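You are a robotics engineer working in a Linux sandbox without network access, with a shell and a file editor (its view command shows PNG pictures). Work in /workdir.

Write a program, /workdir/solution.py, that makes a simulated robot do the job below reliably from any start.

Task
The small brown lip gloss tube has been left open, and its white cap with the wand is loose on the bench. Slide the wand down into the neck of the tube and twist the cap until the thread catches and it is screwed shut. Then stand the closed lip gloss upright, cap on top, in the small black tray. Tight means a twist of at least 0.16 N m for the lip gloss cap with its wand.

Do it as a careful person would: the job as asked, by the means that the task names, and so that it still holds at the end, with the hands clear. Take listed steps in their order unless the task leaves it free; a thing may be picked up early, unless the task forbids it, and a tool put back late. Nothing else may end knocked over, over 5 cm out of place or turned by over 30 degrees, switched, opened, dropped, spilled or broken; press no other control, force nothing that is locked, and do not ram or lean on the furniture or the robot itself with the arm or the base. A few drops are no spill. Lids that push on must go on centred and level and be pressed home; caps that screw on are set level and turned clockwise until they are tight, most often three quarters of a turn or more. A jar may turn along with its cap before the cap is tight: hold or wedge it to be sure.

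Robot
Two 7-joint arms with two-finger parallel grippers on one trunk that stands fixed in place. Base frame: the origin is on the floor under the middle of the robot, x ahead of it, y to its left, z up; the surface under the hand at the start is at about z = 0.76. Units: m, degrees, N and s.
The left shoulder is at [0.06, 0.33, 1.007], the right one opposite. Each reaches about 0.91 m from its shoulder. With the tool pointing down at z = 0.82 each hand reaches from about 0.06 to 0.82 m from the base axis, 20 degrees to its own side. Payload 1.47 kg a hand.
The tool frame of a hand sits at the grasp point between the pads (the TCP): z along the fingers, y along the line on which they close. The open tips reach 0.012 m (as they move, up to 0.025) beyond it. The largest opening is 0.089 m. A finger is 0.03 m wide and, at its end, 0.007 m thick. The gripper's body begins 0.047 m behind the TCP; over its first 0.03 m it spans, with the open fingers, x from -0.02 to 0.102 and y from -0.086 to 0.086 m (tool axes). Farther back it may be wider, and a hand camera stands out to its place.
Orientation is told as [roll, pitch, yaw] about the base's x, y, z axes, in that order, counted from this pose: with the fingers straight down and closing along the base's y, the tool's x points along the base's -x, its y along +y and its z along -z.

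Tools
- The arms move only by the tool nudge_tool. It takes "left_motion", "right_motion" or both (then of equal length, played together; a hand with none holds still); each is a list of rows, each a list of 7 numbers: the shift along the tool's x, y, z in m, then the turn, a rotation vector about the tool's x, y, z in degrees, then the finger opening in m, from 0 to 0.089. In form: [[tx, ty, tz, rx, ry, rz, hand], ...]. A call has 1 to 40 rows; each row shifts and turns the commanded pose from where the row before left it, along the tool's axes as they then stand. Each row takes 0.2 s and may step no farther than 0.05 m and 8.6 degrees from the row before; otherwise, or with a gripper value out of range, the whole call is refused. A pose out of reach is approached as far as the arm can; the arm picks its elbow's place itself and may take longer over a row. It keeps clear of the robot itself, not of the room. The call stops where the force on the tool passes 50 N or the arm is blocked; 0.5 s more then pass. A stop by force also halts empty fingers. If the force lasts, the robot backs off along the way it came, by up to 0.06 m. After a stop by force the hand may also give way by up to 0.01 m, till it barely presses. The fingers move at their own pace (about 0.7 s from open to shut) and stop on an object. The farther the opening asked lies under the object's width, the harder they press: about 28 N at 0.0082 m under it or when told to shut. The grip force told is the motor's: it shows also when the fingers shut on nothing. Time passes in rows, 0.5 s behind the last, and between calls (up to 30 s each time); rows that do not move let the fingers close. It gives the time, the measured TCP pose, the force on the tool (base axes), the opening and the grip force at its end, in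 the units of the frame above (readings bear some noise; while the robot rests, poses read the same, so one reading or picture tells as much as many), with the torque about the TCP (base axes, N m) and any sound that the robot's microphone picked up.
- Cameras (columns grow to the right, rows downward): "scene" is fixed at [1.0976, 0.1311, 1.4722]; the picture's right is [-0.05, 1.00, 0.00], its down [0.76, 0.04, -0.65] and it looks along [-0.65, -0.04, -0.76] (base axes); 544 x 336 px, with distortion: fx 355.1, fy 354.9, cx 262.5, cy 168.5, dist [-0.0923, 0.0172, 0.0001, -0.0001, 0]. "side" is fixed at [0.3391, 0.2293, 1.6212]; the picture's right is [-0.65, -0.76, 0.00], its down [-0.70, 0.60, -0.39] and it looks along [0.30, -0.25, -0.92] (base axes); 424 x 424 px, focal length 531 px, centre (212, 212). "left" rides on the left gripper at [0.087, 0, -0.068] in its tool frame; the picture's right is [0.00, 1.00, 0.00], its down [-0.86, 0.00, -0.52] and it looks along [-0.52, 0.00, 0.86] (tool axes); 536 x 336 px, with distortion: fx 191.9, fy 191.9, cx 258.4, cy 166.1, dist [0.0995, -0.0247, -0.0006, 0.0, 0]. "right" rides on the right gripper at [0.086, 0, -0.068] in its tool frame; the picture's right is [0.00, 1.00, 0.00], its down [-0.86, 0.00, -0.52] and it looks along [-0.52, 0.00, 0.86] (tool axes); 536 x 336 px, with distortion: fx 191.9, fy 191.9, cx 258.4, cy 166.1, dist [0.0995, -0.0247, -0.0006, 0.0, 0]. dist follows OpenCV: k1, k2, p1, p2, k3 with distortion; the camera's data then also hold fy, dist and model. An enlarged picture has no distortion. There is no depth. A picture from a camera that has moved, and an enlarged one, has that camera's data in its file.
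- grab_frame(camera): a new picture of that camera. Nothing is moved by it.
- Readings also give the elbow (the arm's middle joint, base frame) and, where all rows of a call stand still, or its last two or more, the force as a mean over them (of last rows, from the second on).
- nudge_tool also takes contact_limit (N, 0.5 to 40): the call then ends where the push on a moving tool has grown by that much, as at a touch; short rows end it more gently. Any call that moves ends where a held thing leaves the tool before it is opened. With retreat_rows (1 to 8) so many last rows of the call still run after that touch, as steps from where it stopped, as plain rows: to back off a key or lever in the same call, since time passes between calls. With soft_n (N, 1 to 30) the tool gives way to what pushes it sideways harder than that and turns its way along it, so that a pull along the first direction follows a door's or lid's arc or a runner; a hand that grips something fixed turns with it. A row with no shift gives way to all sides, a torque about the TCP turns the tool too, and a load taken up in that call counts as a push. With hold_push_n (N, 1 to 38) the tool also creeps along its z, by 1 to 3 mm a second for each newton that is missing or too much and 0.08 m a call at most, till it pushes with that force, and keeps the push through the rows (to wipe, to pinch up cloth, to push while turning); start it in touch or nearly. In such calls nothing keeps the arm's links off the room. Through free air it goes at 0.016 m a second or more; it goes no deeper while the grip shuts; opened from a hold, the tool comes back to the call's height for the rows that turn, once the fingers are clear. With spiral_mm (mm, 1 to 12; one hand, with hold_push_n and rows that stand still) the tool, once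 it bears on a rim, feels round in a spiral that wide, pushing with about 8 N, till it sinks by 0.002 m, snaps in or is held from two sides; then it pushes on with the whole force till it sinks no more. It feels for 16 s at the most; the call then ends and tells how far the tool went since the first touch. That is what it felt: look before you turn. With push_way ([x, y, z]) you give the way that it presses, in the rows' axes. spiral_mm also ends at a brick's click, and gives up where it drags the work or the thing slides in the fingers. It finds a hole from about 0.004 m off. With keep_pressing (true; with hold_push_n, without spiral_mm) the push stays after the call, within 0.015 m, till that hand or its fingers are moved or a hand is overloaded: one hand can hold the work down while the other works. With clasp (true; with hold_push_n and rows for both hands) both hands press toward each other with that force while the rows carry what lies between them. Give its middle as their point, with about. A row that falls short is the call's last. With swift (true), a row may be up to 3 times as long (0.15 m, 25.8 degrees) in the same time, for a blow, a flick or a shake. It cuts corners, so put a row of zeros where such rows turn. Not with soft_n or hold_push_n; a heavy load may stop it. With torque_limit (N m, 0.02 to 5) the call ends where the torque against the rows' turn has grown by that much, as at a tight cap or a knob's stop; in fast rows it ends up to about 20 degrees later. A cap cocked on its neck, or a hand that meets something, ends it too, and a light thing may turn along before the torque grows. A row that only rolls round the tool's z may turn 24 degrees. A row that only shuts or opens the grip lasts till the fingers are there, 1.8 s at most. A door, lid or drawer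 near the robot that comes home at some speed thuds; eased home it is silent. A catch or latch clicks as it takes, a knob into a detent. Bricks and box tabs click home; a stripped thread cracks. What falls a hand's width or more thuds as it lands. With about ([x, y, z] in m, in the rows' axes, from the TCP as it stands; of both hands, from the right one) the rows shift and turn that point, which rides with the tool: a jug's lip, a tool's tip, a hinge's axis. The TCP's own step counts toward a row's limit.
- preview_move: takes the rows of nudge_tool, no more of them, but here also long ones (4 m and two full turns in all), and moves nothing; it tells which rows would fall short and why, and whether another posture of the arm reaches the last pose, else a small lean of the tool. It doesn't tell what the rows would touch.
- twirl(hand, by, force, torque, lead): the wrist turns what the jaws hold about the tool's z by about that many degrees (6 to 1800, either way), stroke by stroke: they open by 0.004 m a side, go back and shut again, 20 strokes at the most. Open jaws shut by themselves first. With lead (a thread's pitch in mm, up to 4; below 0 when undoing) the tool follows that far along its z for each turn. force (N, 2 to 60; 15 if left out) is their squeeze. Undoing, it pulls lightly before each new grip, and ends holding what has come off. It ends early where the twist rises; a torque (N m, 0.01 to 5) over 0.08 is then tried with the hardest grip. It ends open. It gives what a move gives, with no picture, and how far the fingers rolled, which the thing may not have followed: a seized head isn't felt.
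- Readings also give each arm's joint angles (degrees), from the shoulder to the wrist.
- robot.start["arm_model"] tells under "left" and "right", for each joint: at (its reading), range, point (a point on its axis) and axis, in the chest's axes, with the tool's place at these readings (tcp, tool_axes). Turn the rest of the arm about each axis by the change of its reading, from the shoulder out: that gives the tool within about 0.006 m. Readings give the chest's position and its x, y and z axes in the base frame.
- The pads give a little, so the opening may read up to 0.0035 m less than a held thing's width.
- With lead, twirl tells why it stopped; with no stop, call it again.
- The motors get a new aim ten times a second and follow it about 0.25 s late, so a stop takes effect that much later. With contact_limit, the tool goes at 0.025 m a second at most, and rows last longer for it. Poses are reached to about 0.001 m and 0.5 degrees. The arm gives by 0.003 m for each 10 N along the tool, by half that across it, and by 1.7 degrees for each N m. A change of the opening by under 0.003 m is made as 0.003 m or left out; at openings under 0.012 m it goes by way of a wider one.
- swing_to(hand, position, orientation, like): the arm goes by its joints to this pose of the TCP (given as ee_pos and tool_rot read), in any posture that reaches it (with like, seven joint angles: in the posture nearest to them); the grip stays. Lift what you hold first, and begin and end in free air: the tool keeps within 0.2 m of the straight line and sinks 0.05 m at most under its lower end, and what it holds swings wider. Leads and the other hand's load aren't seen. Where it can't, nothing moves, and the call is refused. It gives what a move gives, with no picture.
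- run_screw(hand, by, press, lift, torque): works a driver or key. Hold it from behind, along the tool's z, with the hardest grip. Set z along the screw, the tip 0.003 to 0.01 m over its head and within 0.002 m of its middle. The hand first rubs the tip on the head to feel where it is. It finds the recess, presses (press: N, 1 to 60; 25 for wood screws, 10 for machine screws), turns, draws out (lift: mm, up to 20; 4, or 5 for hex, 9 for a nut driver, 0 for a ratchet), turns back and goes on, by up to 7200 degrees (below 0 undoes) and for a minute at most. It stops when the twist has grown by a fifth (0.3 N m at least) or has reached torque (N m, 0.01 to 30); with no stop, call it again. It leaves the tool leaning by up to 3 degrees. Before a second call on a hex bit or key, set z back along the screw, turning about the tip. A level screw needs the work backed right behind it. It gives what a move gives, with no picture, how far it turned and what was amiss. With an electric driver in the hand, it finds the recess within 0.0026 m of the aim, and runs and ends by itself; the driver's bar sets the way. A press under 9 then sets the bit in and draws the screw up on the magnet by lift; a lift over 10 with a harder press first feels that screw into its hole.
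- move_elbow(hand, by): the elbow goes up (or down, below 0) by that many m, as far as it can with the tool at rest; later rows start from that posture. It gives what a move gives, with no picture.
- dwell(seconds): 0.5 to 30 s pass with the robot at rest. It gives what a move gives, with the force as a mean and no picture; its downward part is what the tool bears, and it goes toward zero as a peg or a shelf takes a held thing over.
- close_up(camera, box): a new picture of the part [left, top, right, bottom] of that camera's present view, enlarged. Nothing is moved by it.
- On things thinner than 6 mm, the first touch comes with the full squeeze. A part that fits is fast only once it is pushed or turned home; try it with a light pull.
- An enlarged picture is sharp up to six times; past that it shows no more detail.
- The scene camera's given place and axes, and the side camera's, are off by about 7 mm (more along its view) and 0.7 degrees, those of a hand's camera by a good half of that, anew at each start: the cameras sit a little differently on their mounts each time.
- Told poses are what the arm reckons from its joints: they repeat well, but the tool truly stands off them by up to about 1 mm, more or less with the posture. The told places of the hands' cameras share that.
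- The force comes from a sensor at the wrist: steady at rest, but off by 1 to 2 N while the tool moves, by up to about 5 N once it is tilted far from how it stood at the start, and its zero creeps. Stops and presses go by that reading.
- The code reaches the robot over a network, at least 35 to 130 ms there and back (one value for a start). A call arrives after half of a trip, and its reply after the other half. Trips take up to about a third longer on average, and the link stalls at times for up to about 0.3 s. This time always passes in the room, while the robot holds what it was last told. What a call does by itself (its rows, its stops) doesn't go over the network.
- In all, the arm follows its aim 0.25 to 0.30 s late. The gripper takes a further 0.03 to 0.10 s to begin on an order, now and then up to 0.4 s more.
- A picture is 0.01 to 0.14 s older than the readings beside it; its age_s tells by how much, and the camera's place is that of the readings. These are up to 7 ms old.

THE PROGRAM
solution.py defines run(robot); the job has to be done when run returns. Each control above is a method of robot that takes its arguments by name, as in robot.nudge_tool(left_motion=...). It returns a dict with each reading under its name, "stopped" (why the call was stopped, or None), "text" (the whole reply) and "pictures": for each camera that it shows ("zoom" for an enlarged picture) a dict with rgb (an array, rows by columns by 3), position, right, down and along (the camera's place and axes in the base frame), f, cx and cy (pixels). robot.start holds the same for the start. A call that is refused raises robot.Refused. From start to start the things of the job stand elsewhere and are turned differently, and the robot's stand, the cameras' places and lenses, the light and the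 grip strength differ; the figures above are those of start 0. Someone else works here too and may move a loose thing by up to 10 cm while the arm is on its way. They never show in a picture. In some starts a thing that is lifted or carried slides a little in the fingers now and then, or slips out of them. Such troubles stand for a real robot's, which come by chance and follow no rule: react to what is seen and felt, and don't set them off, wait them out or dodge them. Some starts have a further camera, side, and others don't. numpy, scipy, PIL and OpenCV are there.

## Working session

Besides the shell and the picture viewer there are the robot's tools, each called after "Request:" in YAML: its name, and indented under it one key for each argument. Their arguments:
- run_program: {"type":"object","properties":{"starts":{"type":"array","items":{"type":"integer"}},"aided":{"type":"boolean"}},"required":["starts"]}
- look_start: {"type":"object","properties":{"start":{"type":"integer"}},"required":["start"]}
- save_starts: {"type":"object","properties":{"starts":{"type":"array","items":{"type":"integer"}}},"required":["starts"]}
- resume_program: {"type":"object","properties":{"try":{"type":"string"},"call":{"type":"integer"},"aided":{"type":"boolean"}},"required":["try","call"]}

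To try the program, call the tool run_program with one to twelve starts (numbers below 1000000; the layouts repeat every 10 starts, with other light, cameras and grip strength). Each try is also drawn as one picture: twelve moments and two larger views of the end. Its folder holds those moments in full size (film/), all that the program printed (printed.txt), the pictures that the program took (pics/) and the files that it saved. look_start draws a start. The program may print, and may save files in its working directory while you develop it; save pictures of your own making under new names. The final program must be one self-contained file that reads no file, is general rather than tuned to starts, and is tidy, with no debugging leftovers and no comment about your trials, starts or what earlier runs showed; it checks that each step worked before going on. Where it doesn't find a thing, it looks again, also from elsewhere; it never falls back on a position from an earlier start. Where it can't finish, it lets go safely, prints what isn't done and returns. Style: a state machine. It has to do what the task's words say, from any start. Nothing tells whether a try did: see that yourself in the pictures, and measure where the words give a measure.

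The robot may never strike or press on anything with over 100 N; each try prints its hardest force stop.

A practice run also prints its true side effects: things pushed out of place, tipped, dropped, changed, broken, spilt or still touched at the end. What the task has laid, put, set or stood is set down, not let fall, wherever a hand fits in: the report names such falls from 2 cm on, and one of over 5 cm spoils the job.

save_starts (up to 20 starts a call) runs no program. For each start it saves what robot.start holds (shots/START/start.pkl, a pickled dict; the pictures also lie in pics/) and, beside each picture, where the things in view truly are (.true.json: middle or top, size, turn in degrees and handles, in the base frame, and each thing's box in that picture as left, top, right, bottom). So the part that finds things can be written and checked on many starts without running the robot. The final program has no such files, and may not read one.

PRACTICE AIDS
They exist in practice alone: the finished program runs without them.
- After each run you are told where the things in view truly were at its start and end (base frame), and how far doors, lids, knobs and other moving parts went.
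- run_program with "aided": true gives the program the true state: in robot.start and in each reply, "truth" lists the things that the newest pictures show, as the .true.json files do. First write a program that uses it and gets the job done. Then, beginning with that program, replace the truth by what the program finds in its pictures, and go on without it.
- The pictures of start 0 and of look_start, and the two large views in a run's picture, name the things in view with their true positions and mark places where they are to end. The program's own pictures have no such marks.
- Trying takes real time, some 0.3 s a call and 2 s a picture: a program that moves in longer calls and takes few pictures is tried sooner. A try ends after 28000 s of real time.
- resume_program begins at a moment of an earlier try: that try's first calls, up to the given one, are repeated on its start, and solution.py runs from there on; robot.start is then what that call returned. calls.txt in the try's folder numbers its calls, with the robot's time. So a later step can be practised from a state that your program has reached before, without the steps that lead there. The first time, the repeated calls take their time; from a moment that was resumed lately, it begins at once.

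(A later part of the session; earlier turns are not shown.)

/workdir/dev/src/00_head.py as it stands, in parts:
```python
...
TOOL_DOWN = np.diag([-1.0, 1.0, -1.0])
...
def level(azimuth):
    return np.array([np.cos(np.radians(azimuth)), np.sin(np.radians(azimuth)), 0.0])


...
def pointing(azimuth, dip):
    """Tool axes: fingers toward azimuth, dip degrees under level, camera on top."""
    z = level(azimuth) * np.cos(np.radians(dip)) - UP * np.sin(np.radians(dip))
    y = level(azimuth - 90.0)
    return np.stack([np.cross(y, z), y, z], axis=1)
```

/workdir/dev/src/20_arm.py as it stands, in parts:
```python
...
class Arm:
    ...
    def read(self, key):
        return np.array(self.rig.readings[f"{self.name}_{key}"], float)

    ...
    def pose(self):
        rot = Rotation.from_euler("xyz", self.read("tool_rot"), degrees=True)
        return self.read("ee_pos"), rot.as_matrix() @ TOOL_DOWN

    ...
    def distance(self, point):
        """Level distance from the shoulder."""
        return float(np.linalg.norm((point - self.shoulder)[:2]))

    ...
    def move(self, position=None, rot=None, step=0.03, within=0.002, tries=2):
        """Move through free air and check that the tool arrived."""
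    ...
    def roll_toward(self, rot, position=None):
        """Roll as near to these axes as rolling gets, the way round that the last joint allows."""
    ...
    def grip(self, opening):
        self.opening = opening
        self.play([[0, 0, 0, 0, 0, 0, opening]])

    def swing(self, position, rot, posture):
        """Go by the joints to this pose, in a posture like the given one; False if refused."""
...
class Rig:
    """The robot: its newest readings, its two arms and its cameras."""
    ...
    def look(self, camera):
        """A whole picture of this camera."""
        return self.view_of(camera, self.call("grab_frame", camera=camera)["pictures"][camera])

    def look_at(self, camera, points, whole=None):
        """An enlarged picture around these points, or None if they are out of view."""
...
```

View /workdir/dev/m1.png

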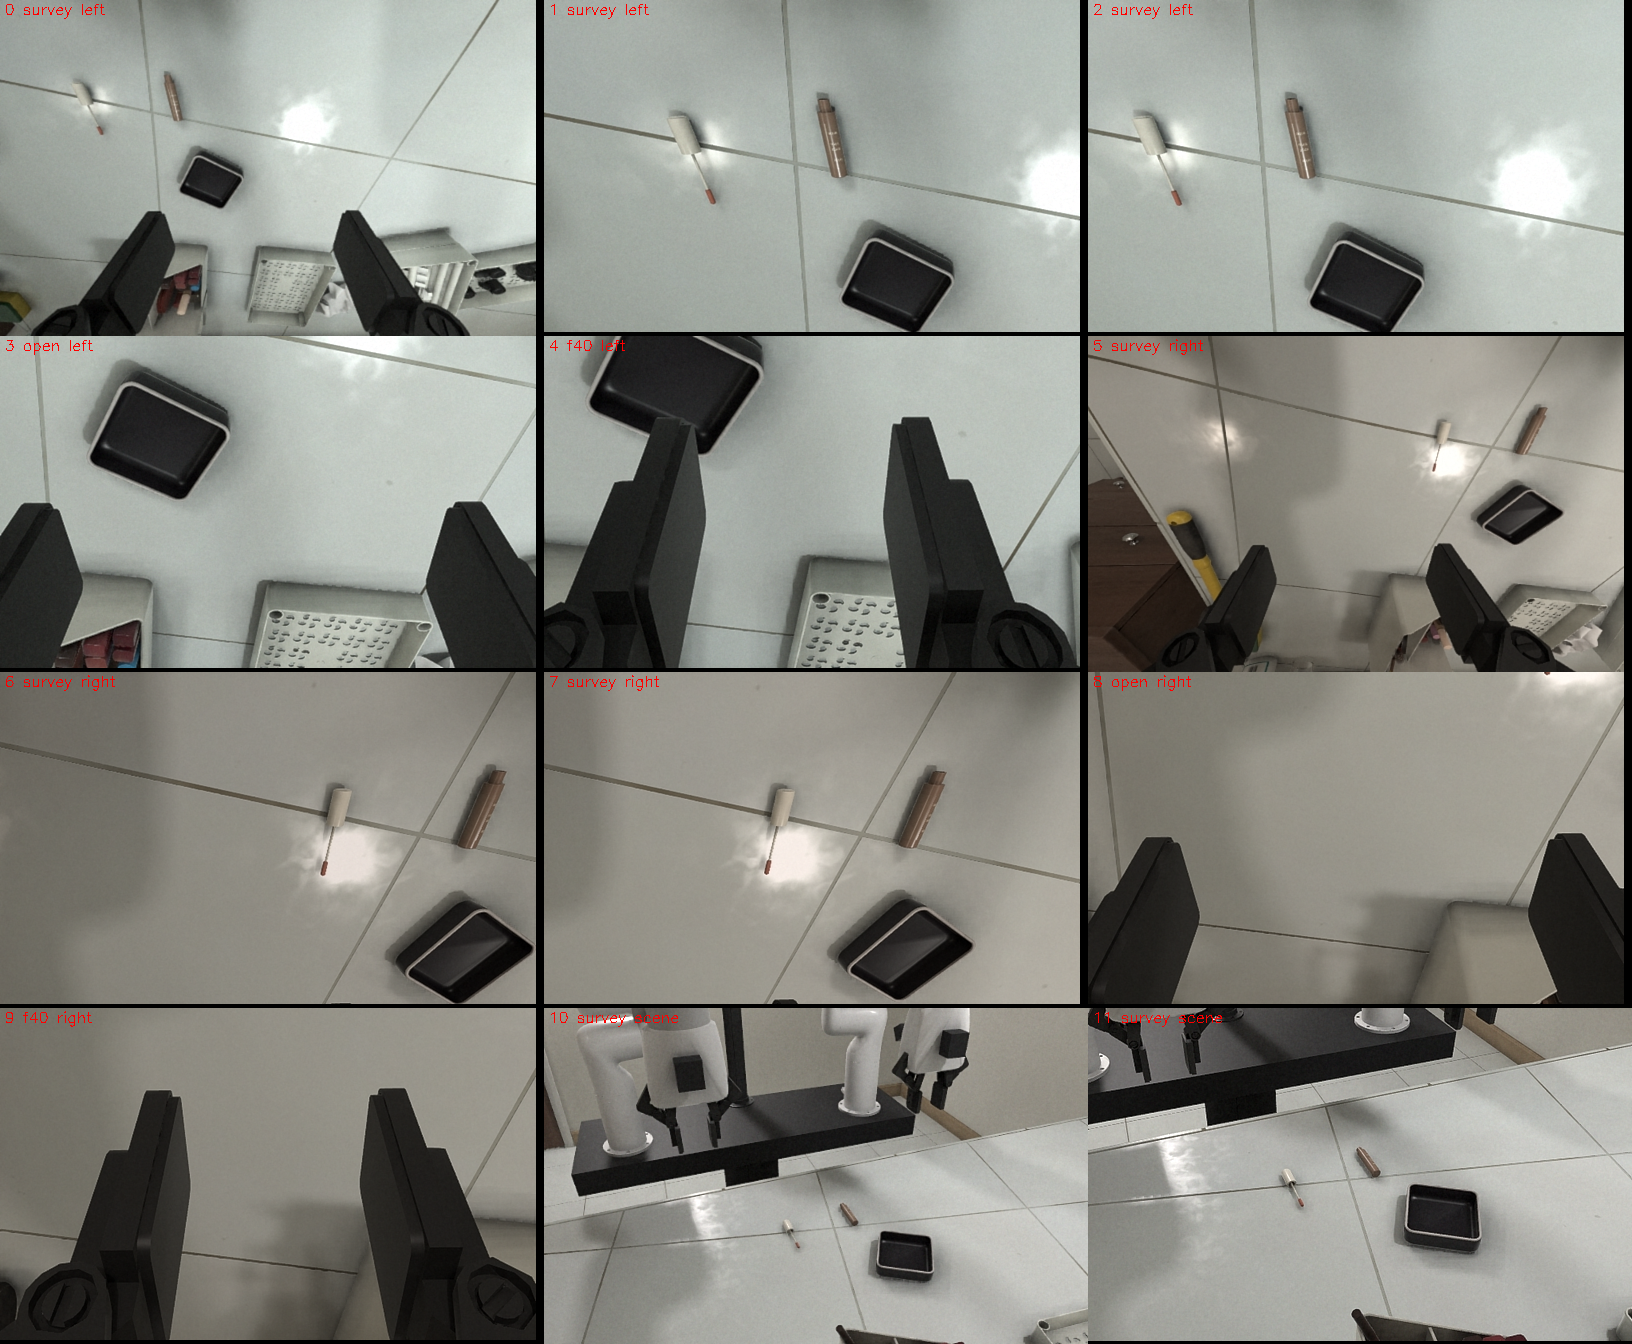

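View /workdir/dev/m2.png

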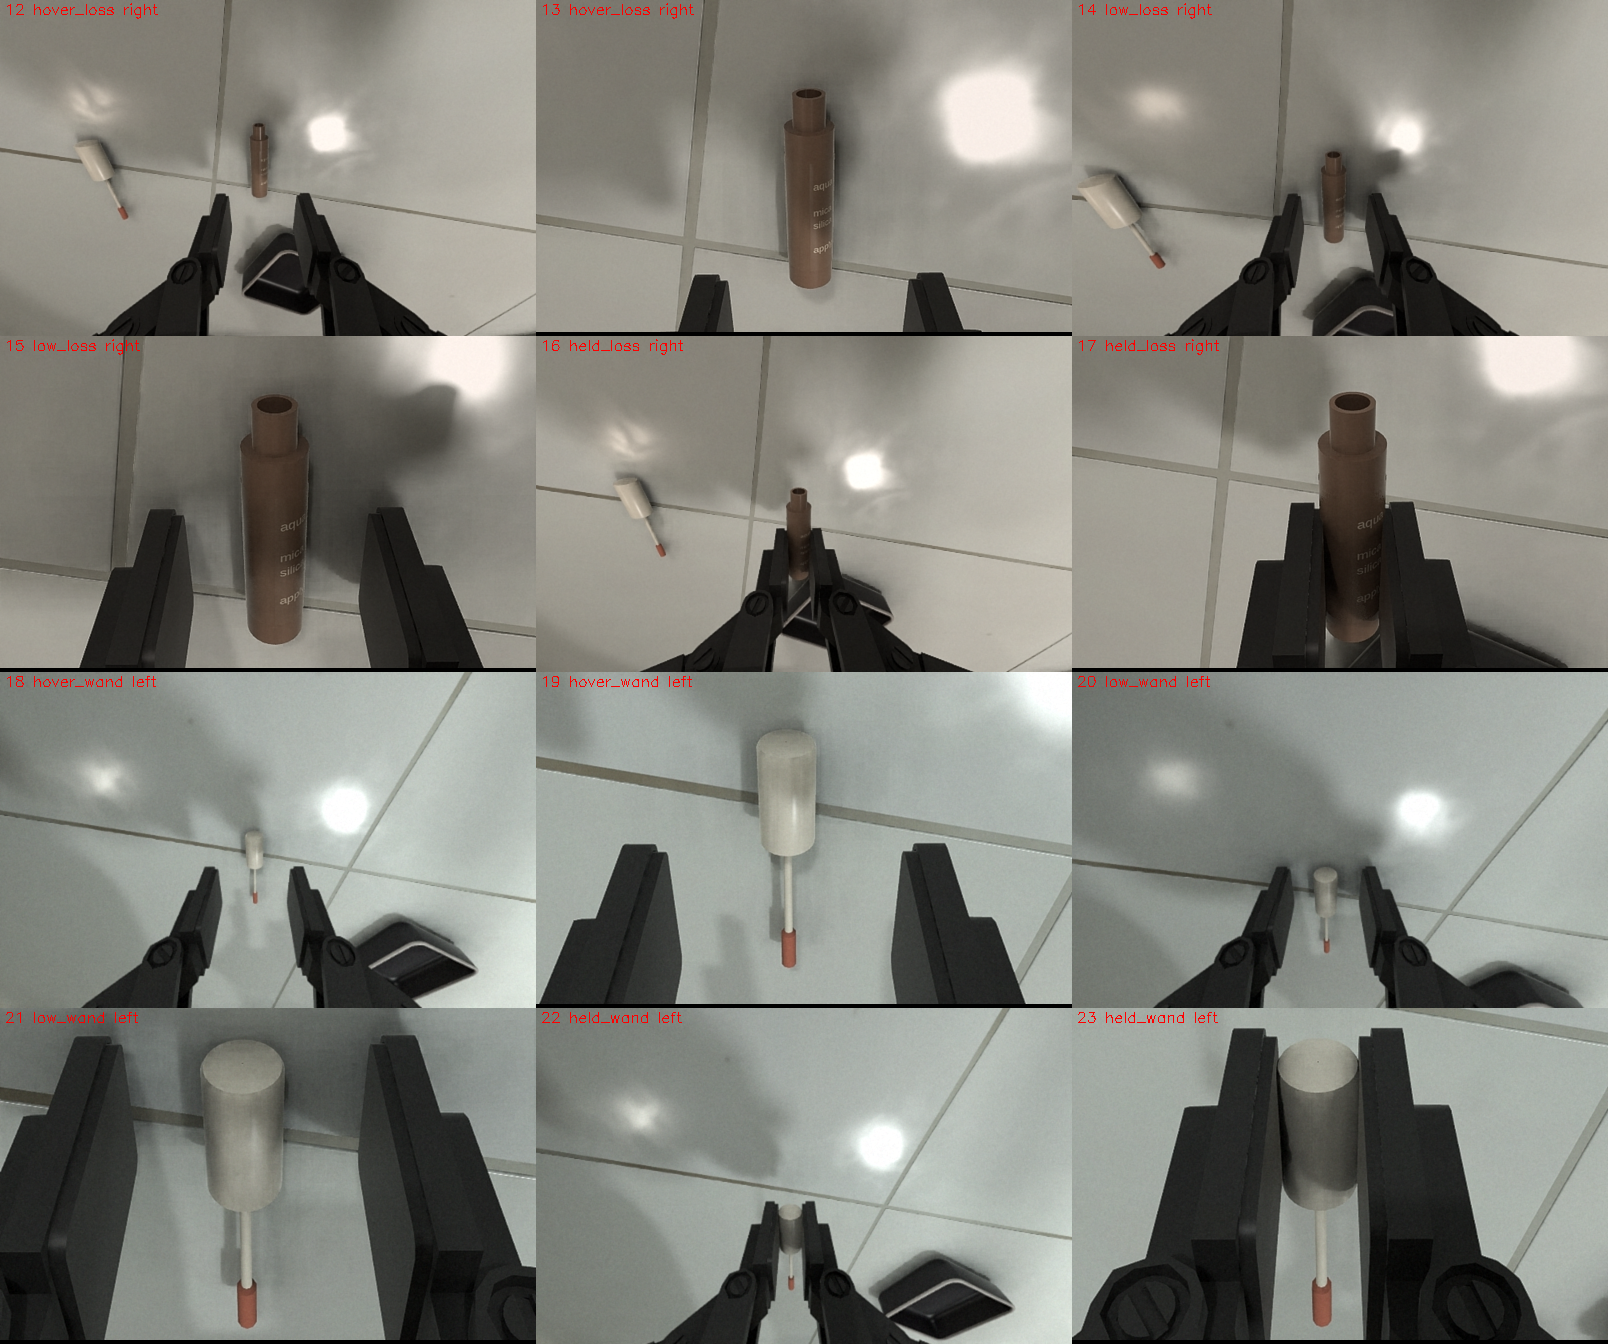

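View /workdir/dev/m.png

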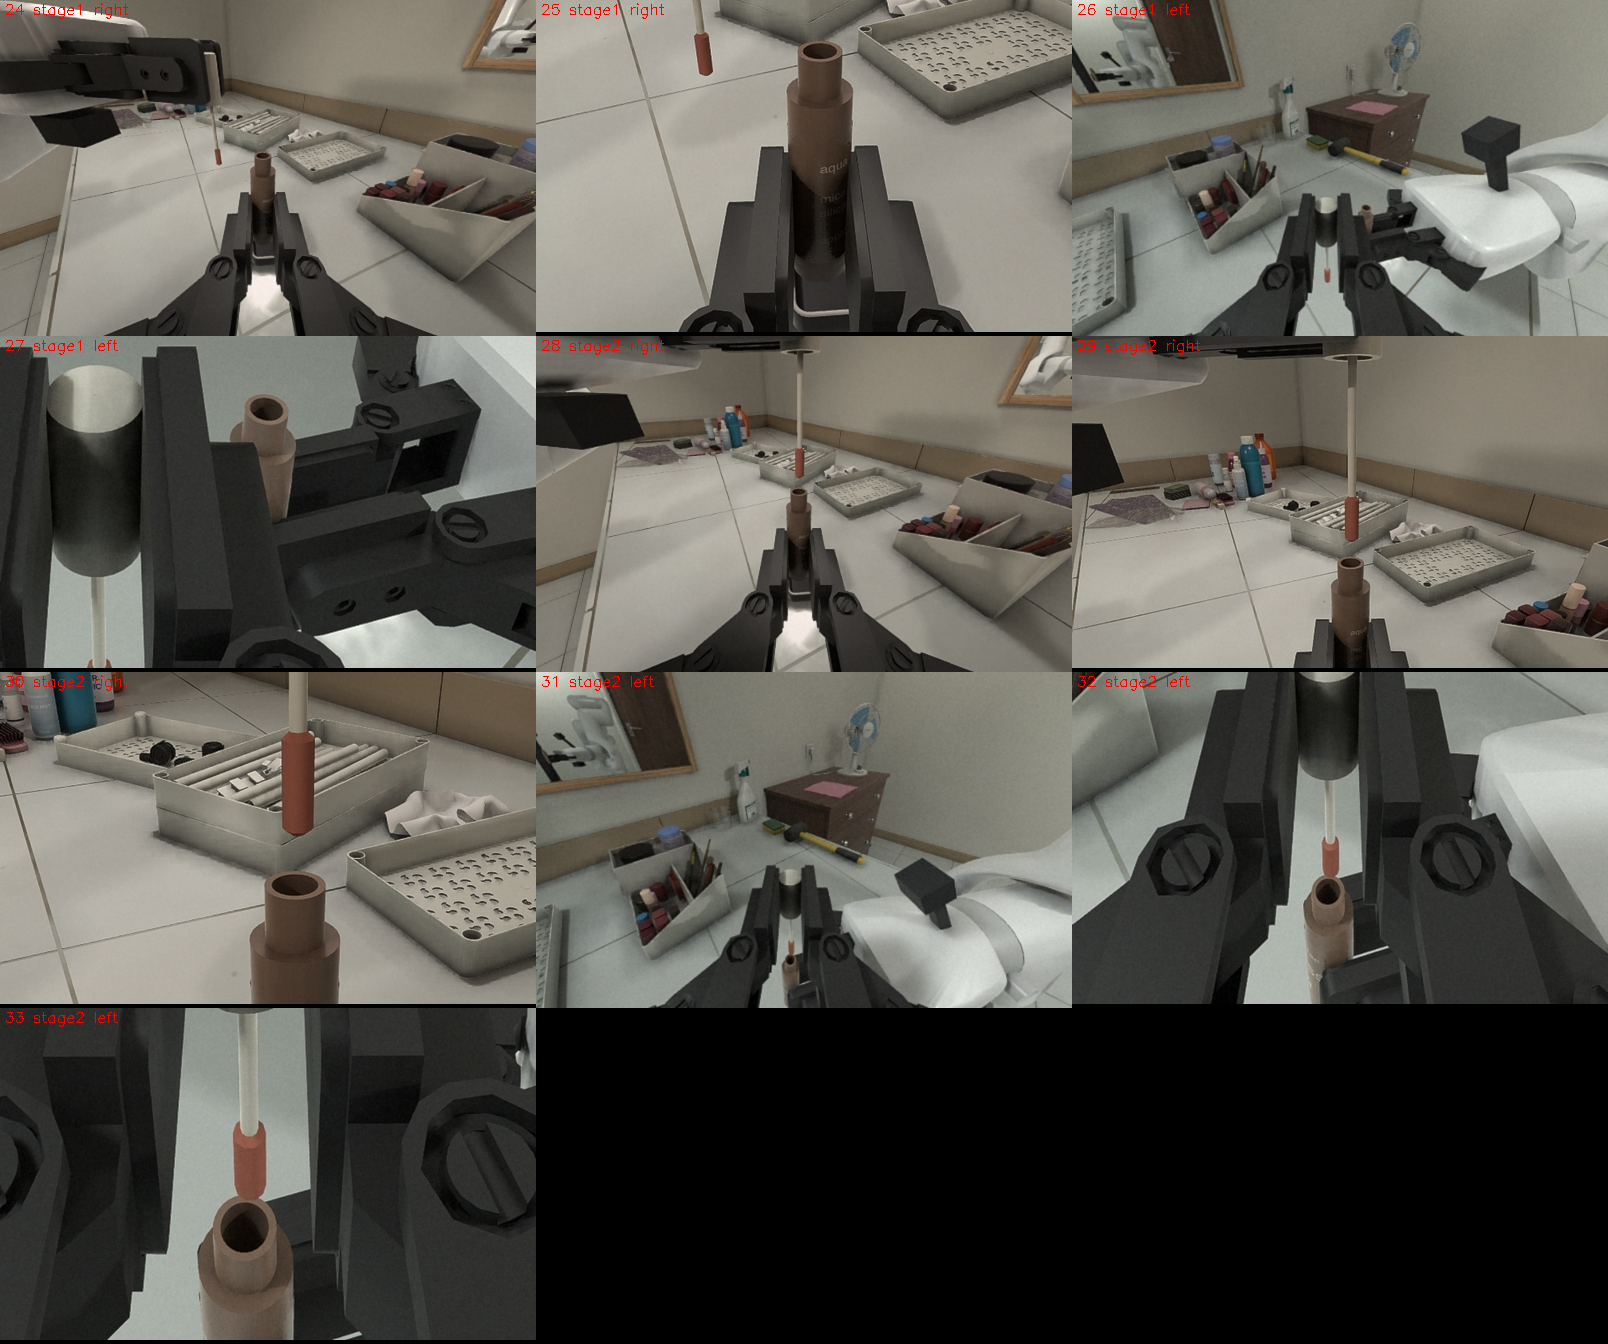

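```bash
cd /workdir && sed -i 's/^TOOL_DOWN = .*/&\nFULL_OPENING = 0.089/' dev/src/00_head.py && cat > dev/collect.py <<'EOF'
import pickle
TUBE='lip gloss'; CAP='lip gloss cap with its wand'
LOG=[]
def run(robot):
    rig=Rig(robot); L,R=rig.arms['left'],rig.arms['right']
    tag=['']; call0=rig.call; T={}
    def call(tool,**a):
        r=call0(tool,**a)
        for t in r.get('truth') or []:
            if t['name'] in(TUBE,CAP,'black make-up tray'): T[t['name']]=t
        if tool in('grab_frame','close_up'):
            LOG.append(dict(tag=tag[0],tool=tool,cam=a['camera'],pic=list(r['pictures'].values())[0],truth=dict(T),read={k:v for k,v in rig.readings.items() if k not in('pictures','truth','text')}))
        return r
    rig.call=call
    try: body(rig,L,R,tag,T)
    except Trouble as e: print('TROUBLE',e)
    finally: pickle.dump(LOG,open('log.pkl','wb'))
def cube(c,r): return np.array(c)+r*np.array([[x,y,z] for x in(-1,1) for y in(-1,1) for z in(-1,1)])
def inhand(a,t):
    p,r=a.pose; return np.round(r.T@(np.array(t['centre'])-p)*1000,1),t['tilt'],a.width,float(a.read('gripper_force'))
def body(rig,L,R,tag,T):
    for a in sorted((L,R),key=lambda a:-abs(a.pose[0][1])):
        if not a.swing(np.array([0.56,-a.side*0.19,1.0]),TOOL_DOWN,[16,10,0,105,0,70,-164]): print('no swing',a.name)
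    for a in (L,R):
        tag[0]='survey'; w=rig.look(a.name)
        rig.look_at(a.name,[[x,y,0.767] for x in(0.45,0.75) for y in(-0.15,0.15)],w)
        p,r=a.pose
        tag[0]='open'; rig.look_at(a.name,[p+r@[x,y,z] for x in(0.025,-0.015) for y in(-0.062,0.062) for z in(0.015,)],w)
    tag[0]='survey'; w=rig.look('scene'); rig.look_at('scene',[[x,y,0.767] for x in(0.45,0.8) for y in(-0.3,0.3)],w)
    tray=np.array(T['black make-up tray']['top'])
    C,H=(L,R) if L.distance(tray)<R.distance(tray) else (R,L)
    for a,name,off in((H,TUBE,-0.010),(C,CAP,0.026)):
      for attempt in range(3):
       try:
        a.opening=0.04
        for i in range(3):
            t=T[name]; up=level(t['yaw']-90); c=np.array(t['centre']); rot=pointing(t['yaw']-90,90)
            p=c+off*up; p[2]=0.83
            a.roll_toward(rot,p); a.move(p,rot); tag[0]='hover_'+name[-4:]; w=rig.look(a.name); rig.look_at(a.name,cube(c,np.array([0.05,0.05,0.007])),w)
            if np.linalg.norm(np.array(T[name]['centre'])-c)<0.002: break
            print('moved',name,c,T[name])
        q,r=a.pose; tag[0]='f40'; rig.look_at(a.name,[q+r@[x,y,z] for x in(0.025,-0.015) for y in(-0.04,0.04) for z in(0.025,-0.01)],w)
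        p[2]=0.786; a.move(p,within=0.001); 
        tag[0]='low_'+name[-4:]; rig.look_at(a.name,cube(c,np.array([0.04,0.03,0.007])))
        a.grip(0)
        p[2]=0.83; a.move(p)
        tag[0]='held_'+name[-4:]; rig.look_at(a.name,cube(c+[0,0,0.043],np.array([0.04,0.03,0.007])))
        print(name,a.name,'lifted',*inhand(a,T[name]),'t',rig.readings['time_s'])
        a.move([0.56,-a.side*0.19,0.90]); tag[0]='carried'; rig.look(a.name); print(' carried',*inhand(a,T[name]))
        a.roll_toward(pointing(a.side*16,90))
        a.move([0.62,-a.side*0.17,0.96],pointing(a.side*16,0)); rig.look(a.name); print(' pitched',*inhand(a,T[name]),a.read('joint angles'))
        break
       except Trouble as e:
        print('T',e,a.pose[0],a.width,rig.readings['time_s'],rig.readings['text'][-300:])
        a.move([0.56,-a.side*0.19,1.0],pointing(a.side*16,90)); tag[0]='fallen'; rig.look(a.name); rig.look('scene'); print(T[name])
    A=np.array([0.57,0,0.94]); rh=pointing(H.side*55,0); rc=pointing(C.side*50,0)
    H.move(A-0.0195*rh[:,2],rh); print(H.read('joint angles'))
    tag[0]='stage0'; rig.look_at(H.name,cube(A+[0,0,0.03],np.array([0.02,0.02,0.035])))
    pc=A+[0,0,0.12]-0.0195*rc[:,2]
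    C.move(pc-0.06*rc[:,2],rc); C.move(pc)
    print(C.read('joint angles'))
    tag[0]='stage2'
    for a in(H,C):
        w=rig.look(a.name); rig.look_at(a.name,cube(A+[0,0,0.055],np.array([0.012,0.012,0.045])),w); rig.look_at(a.name,cube(A+[0,0,0.048],np.array([0.008,0.008,0.02])),w)
    print('end',*inhand(H,T[TUBE]),*inhand(C,T[CAP]),rig.readings['time_s'])
EOF
cat dev/src/00_head.py dev/src/10_view.py dev/src/20_arm.py dev/collect.py > solution.py
```

```text
(no output)
```

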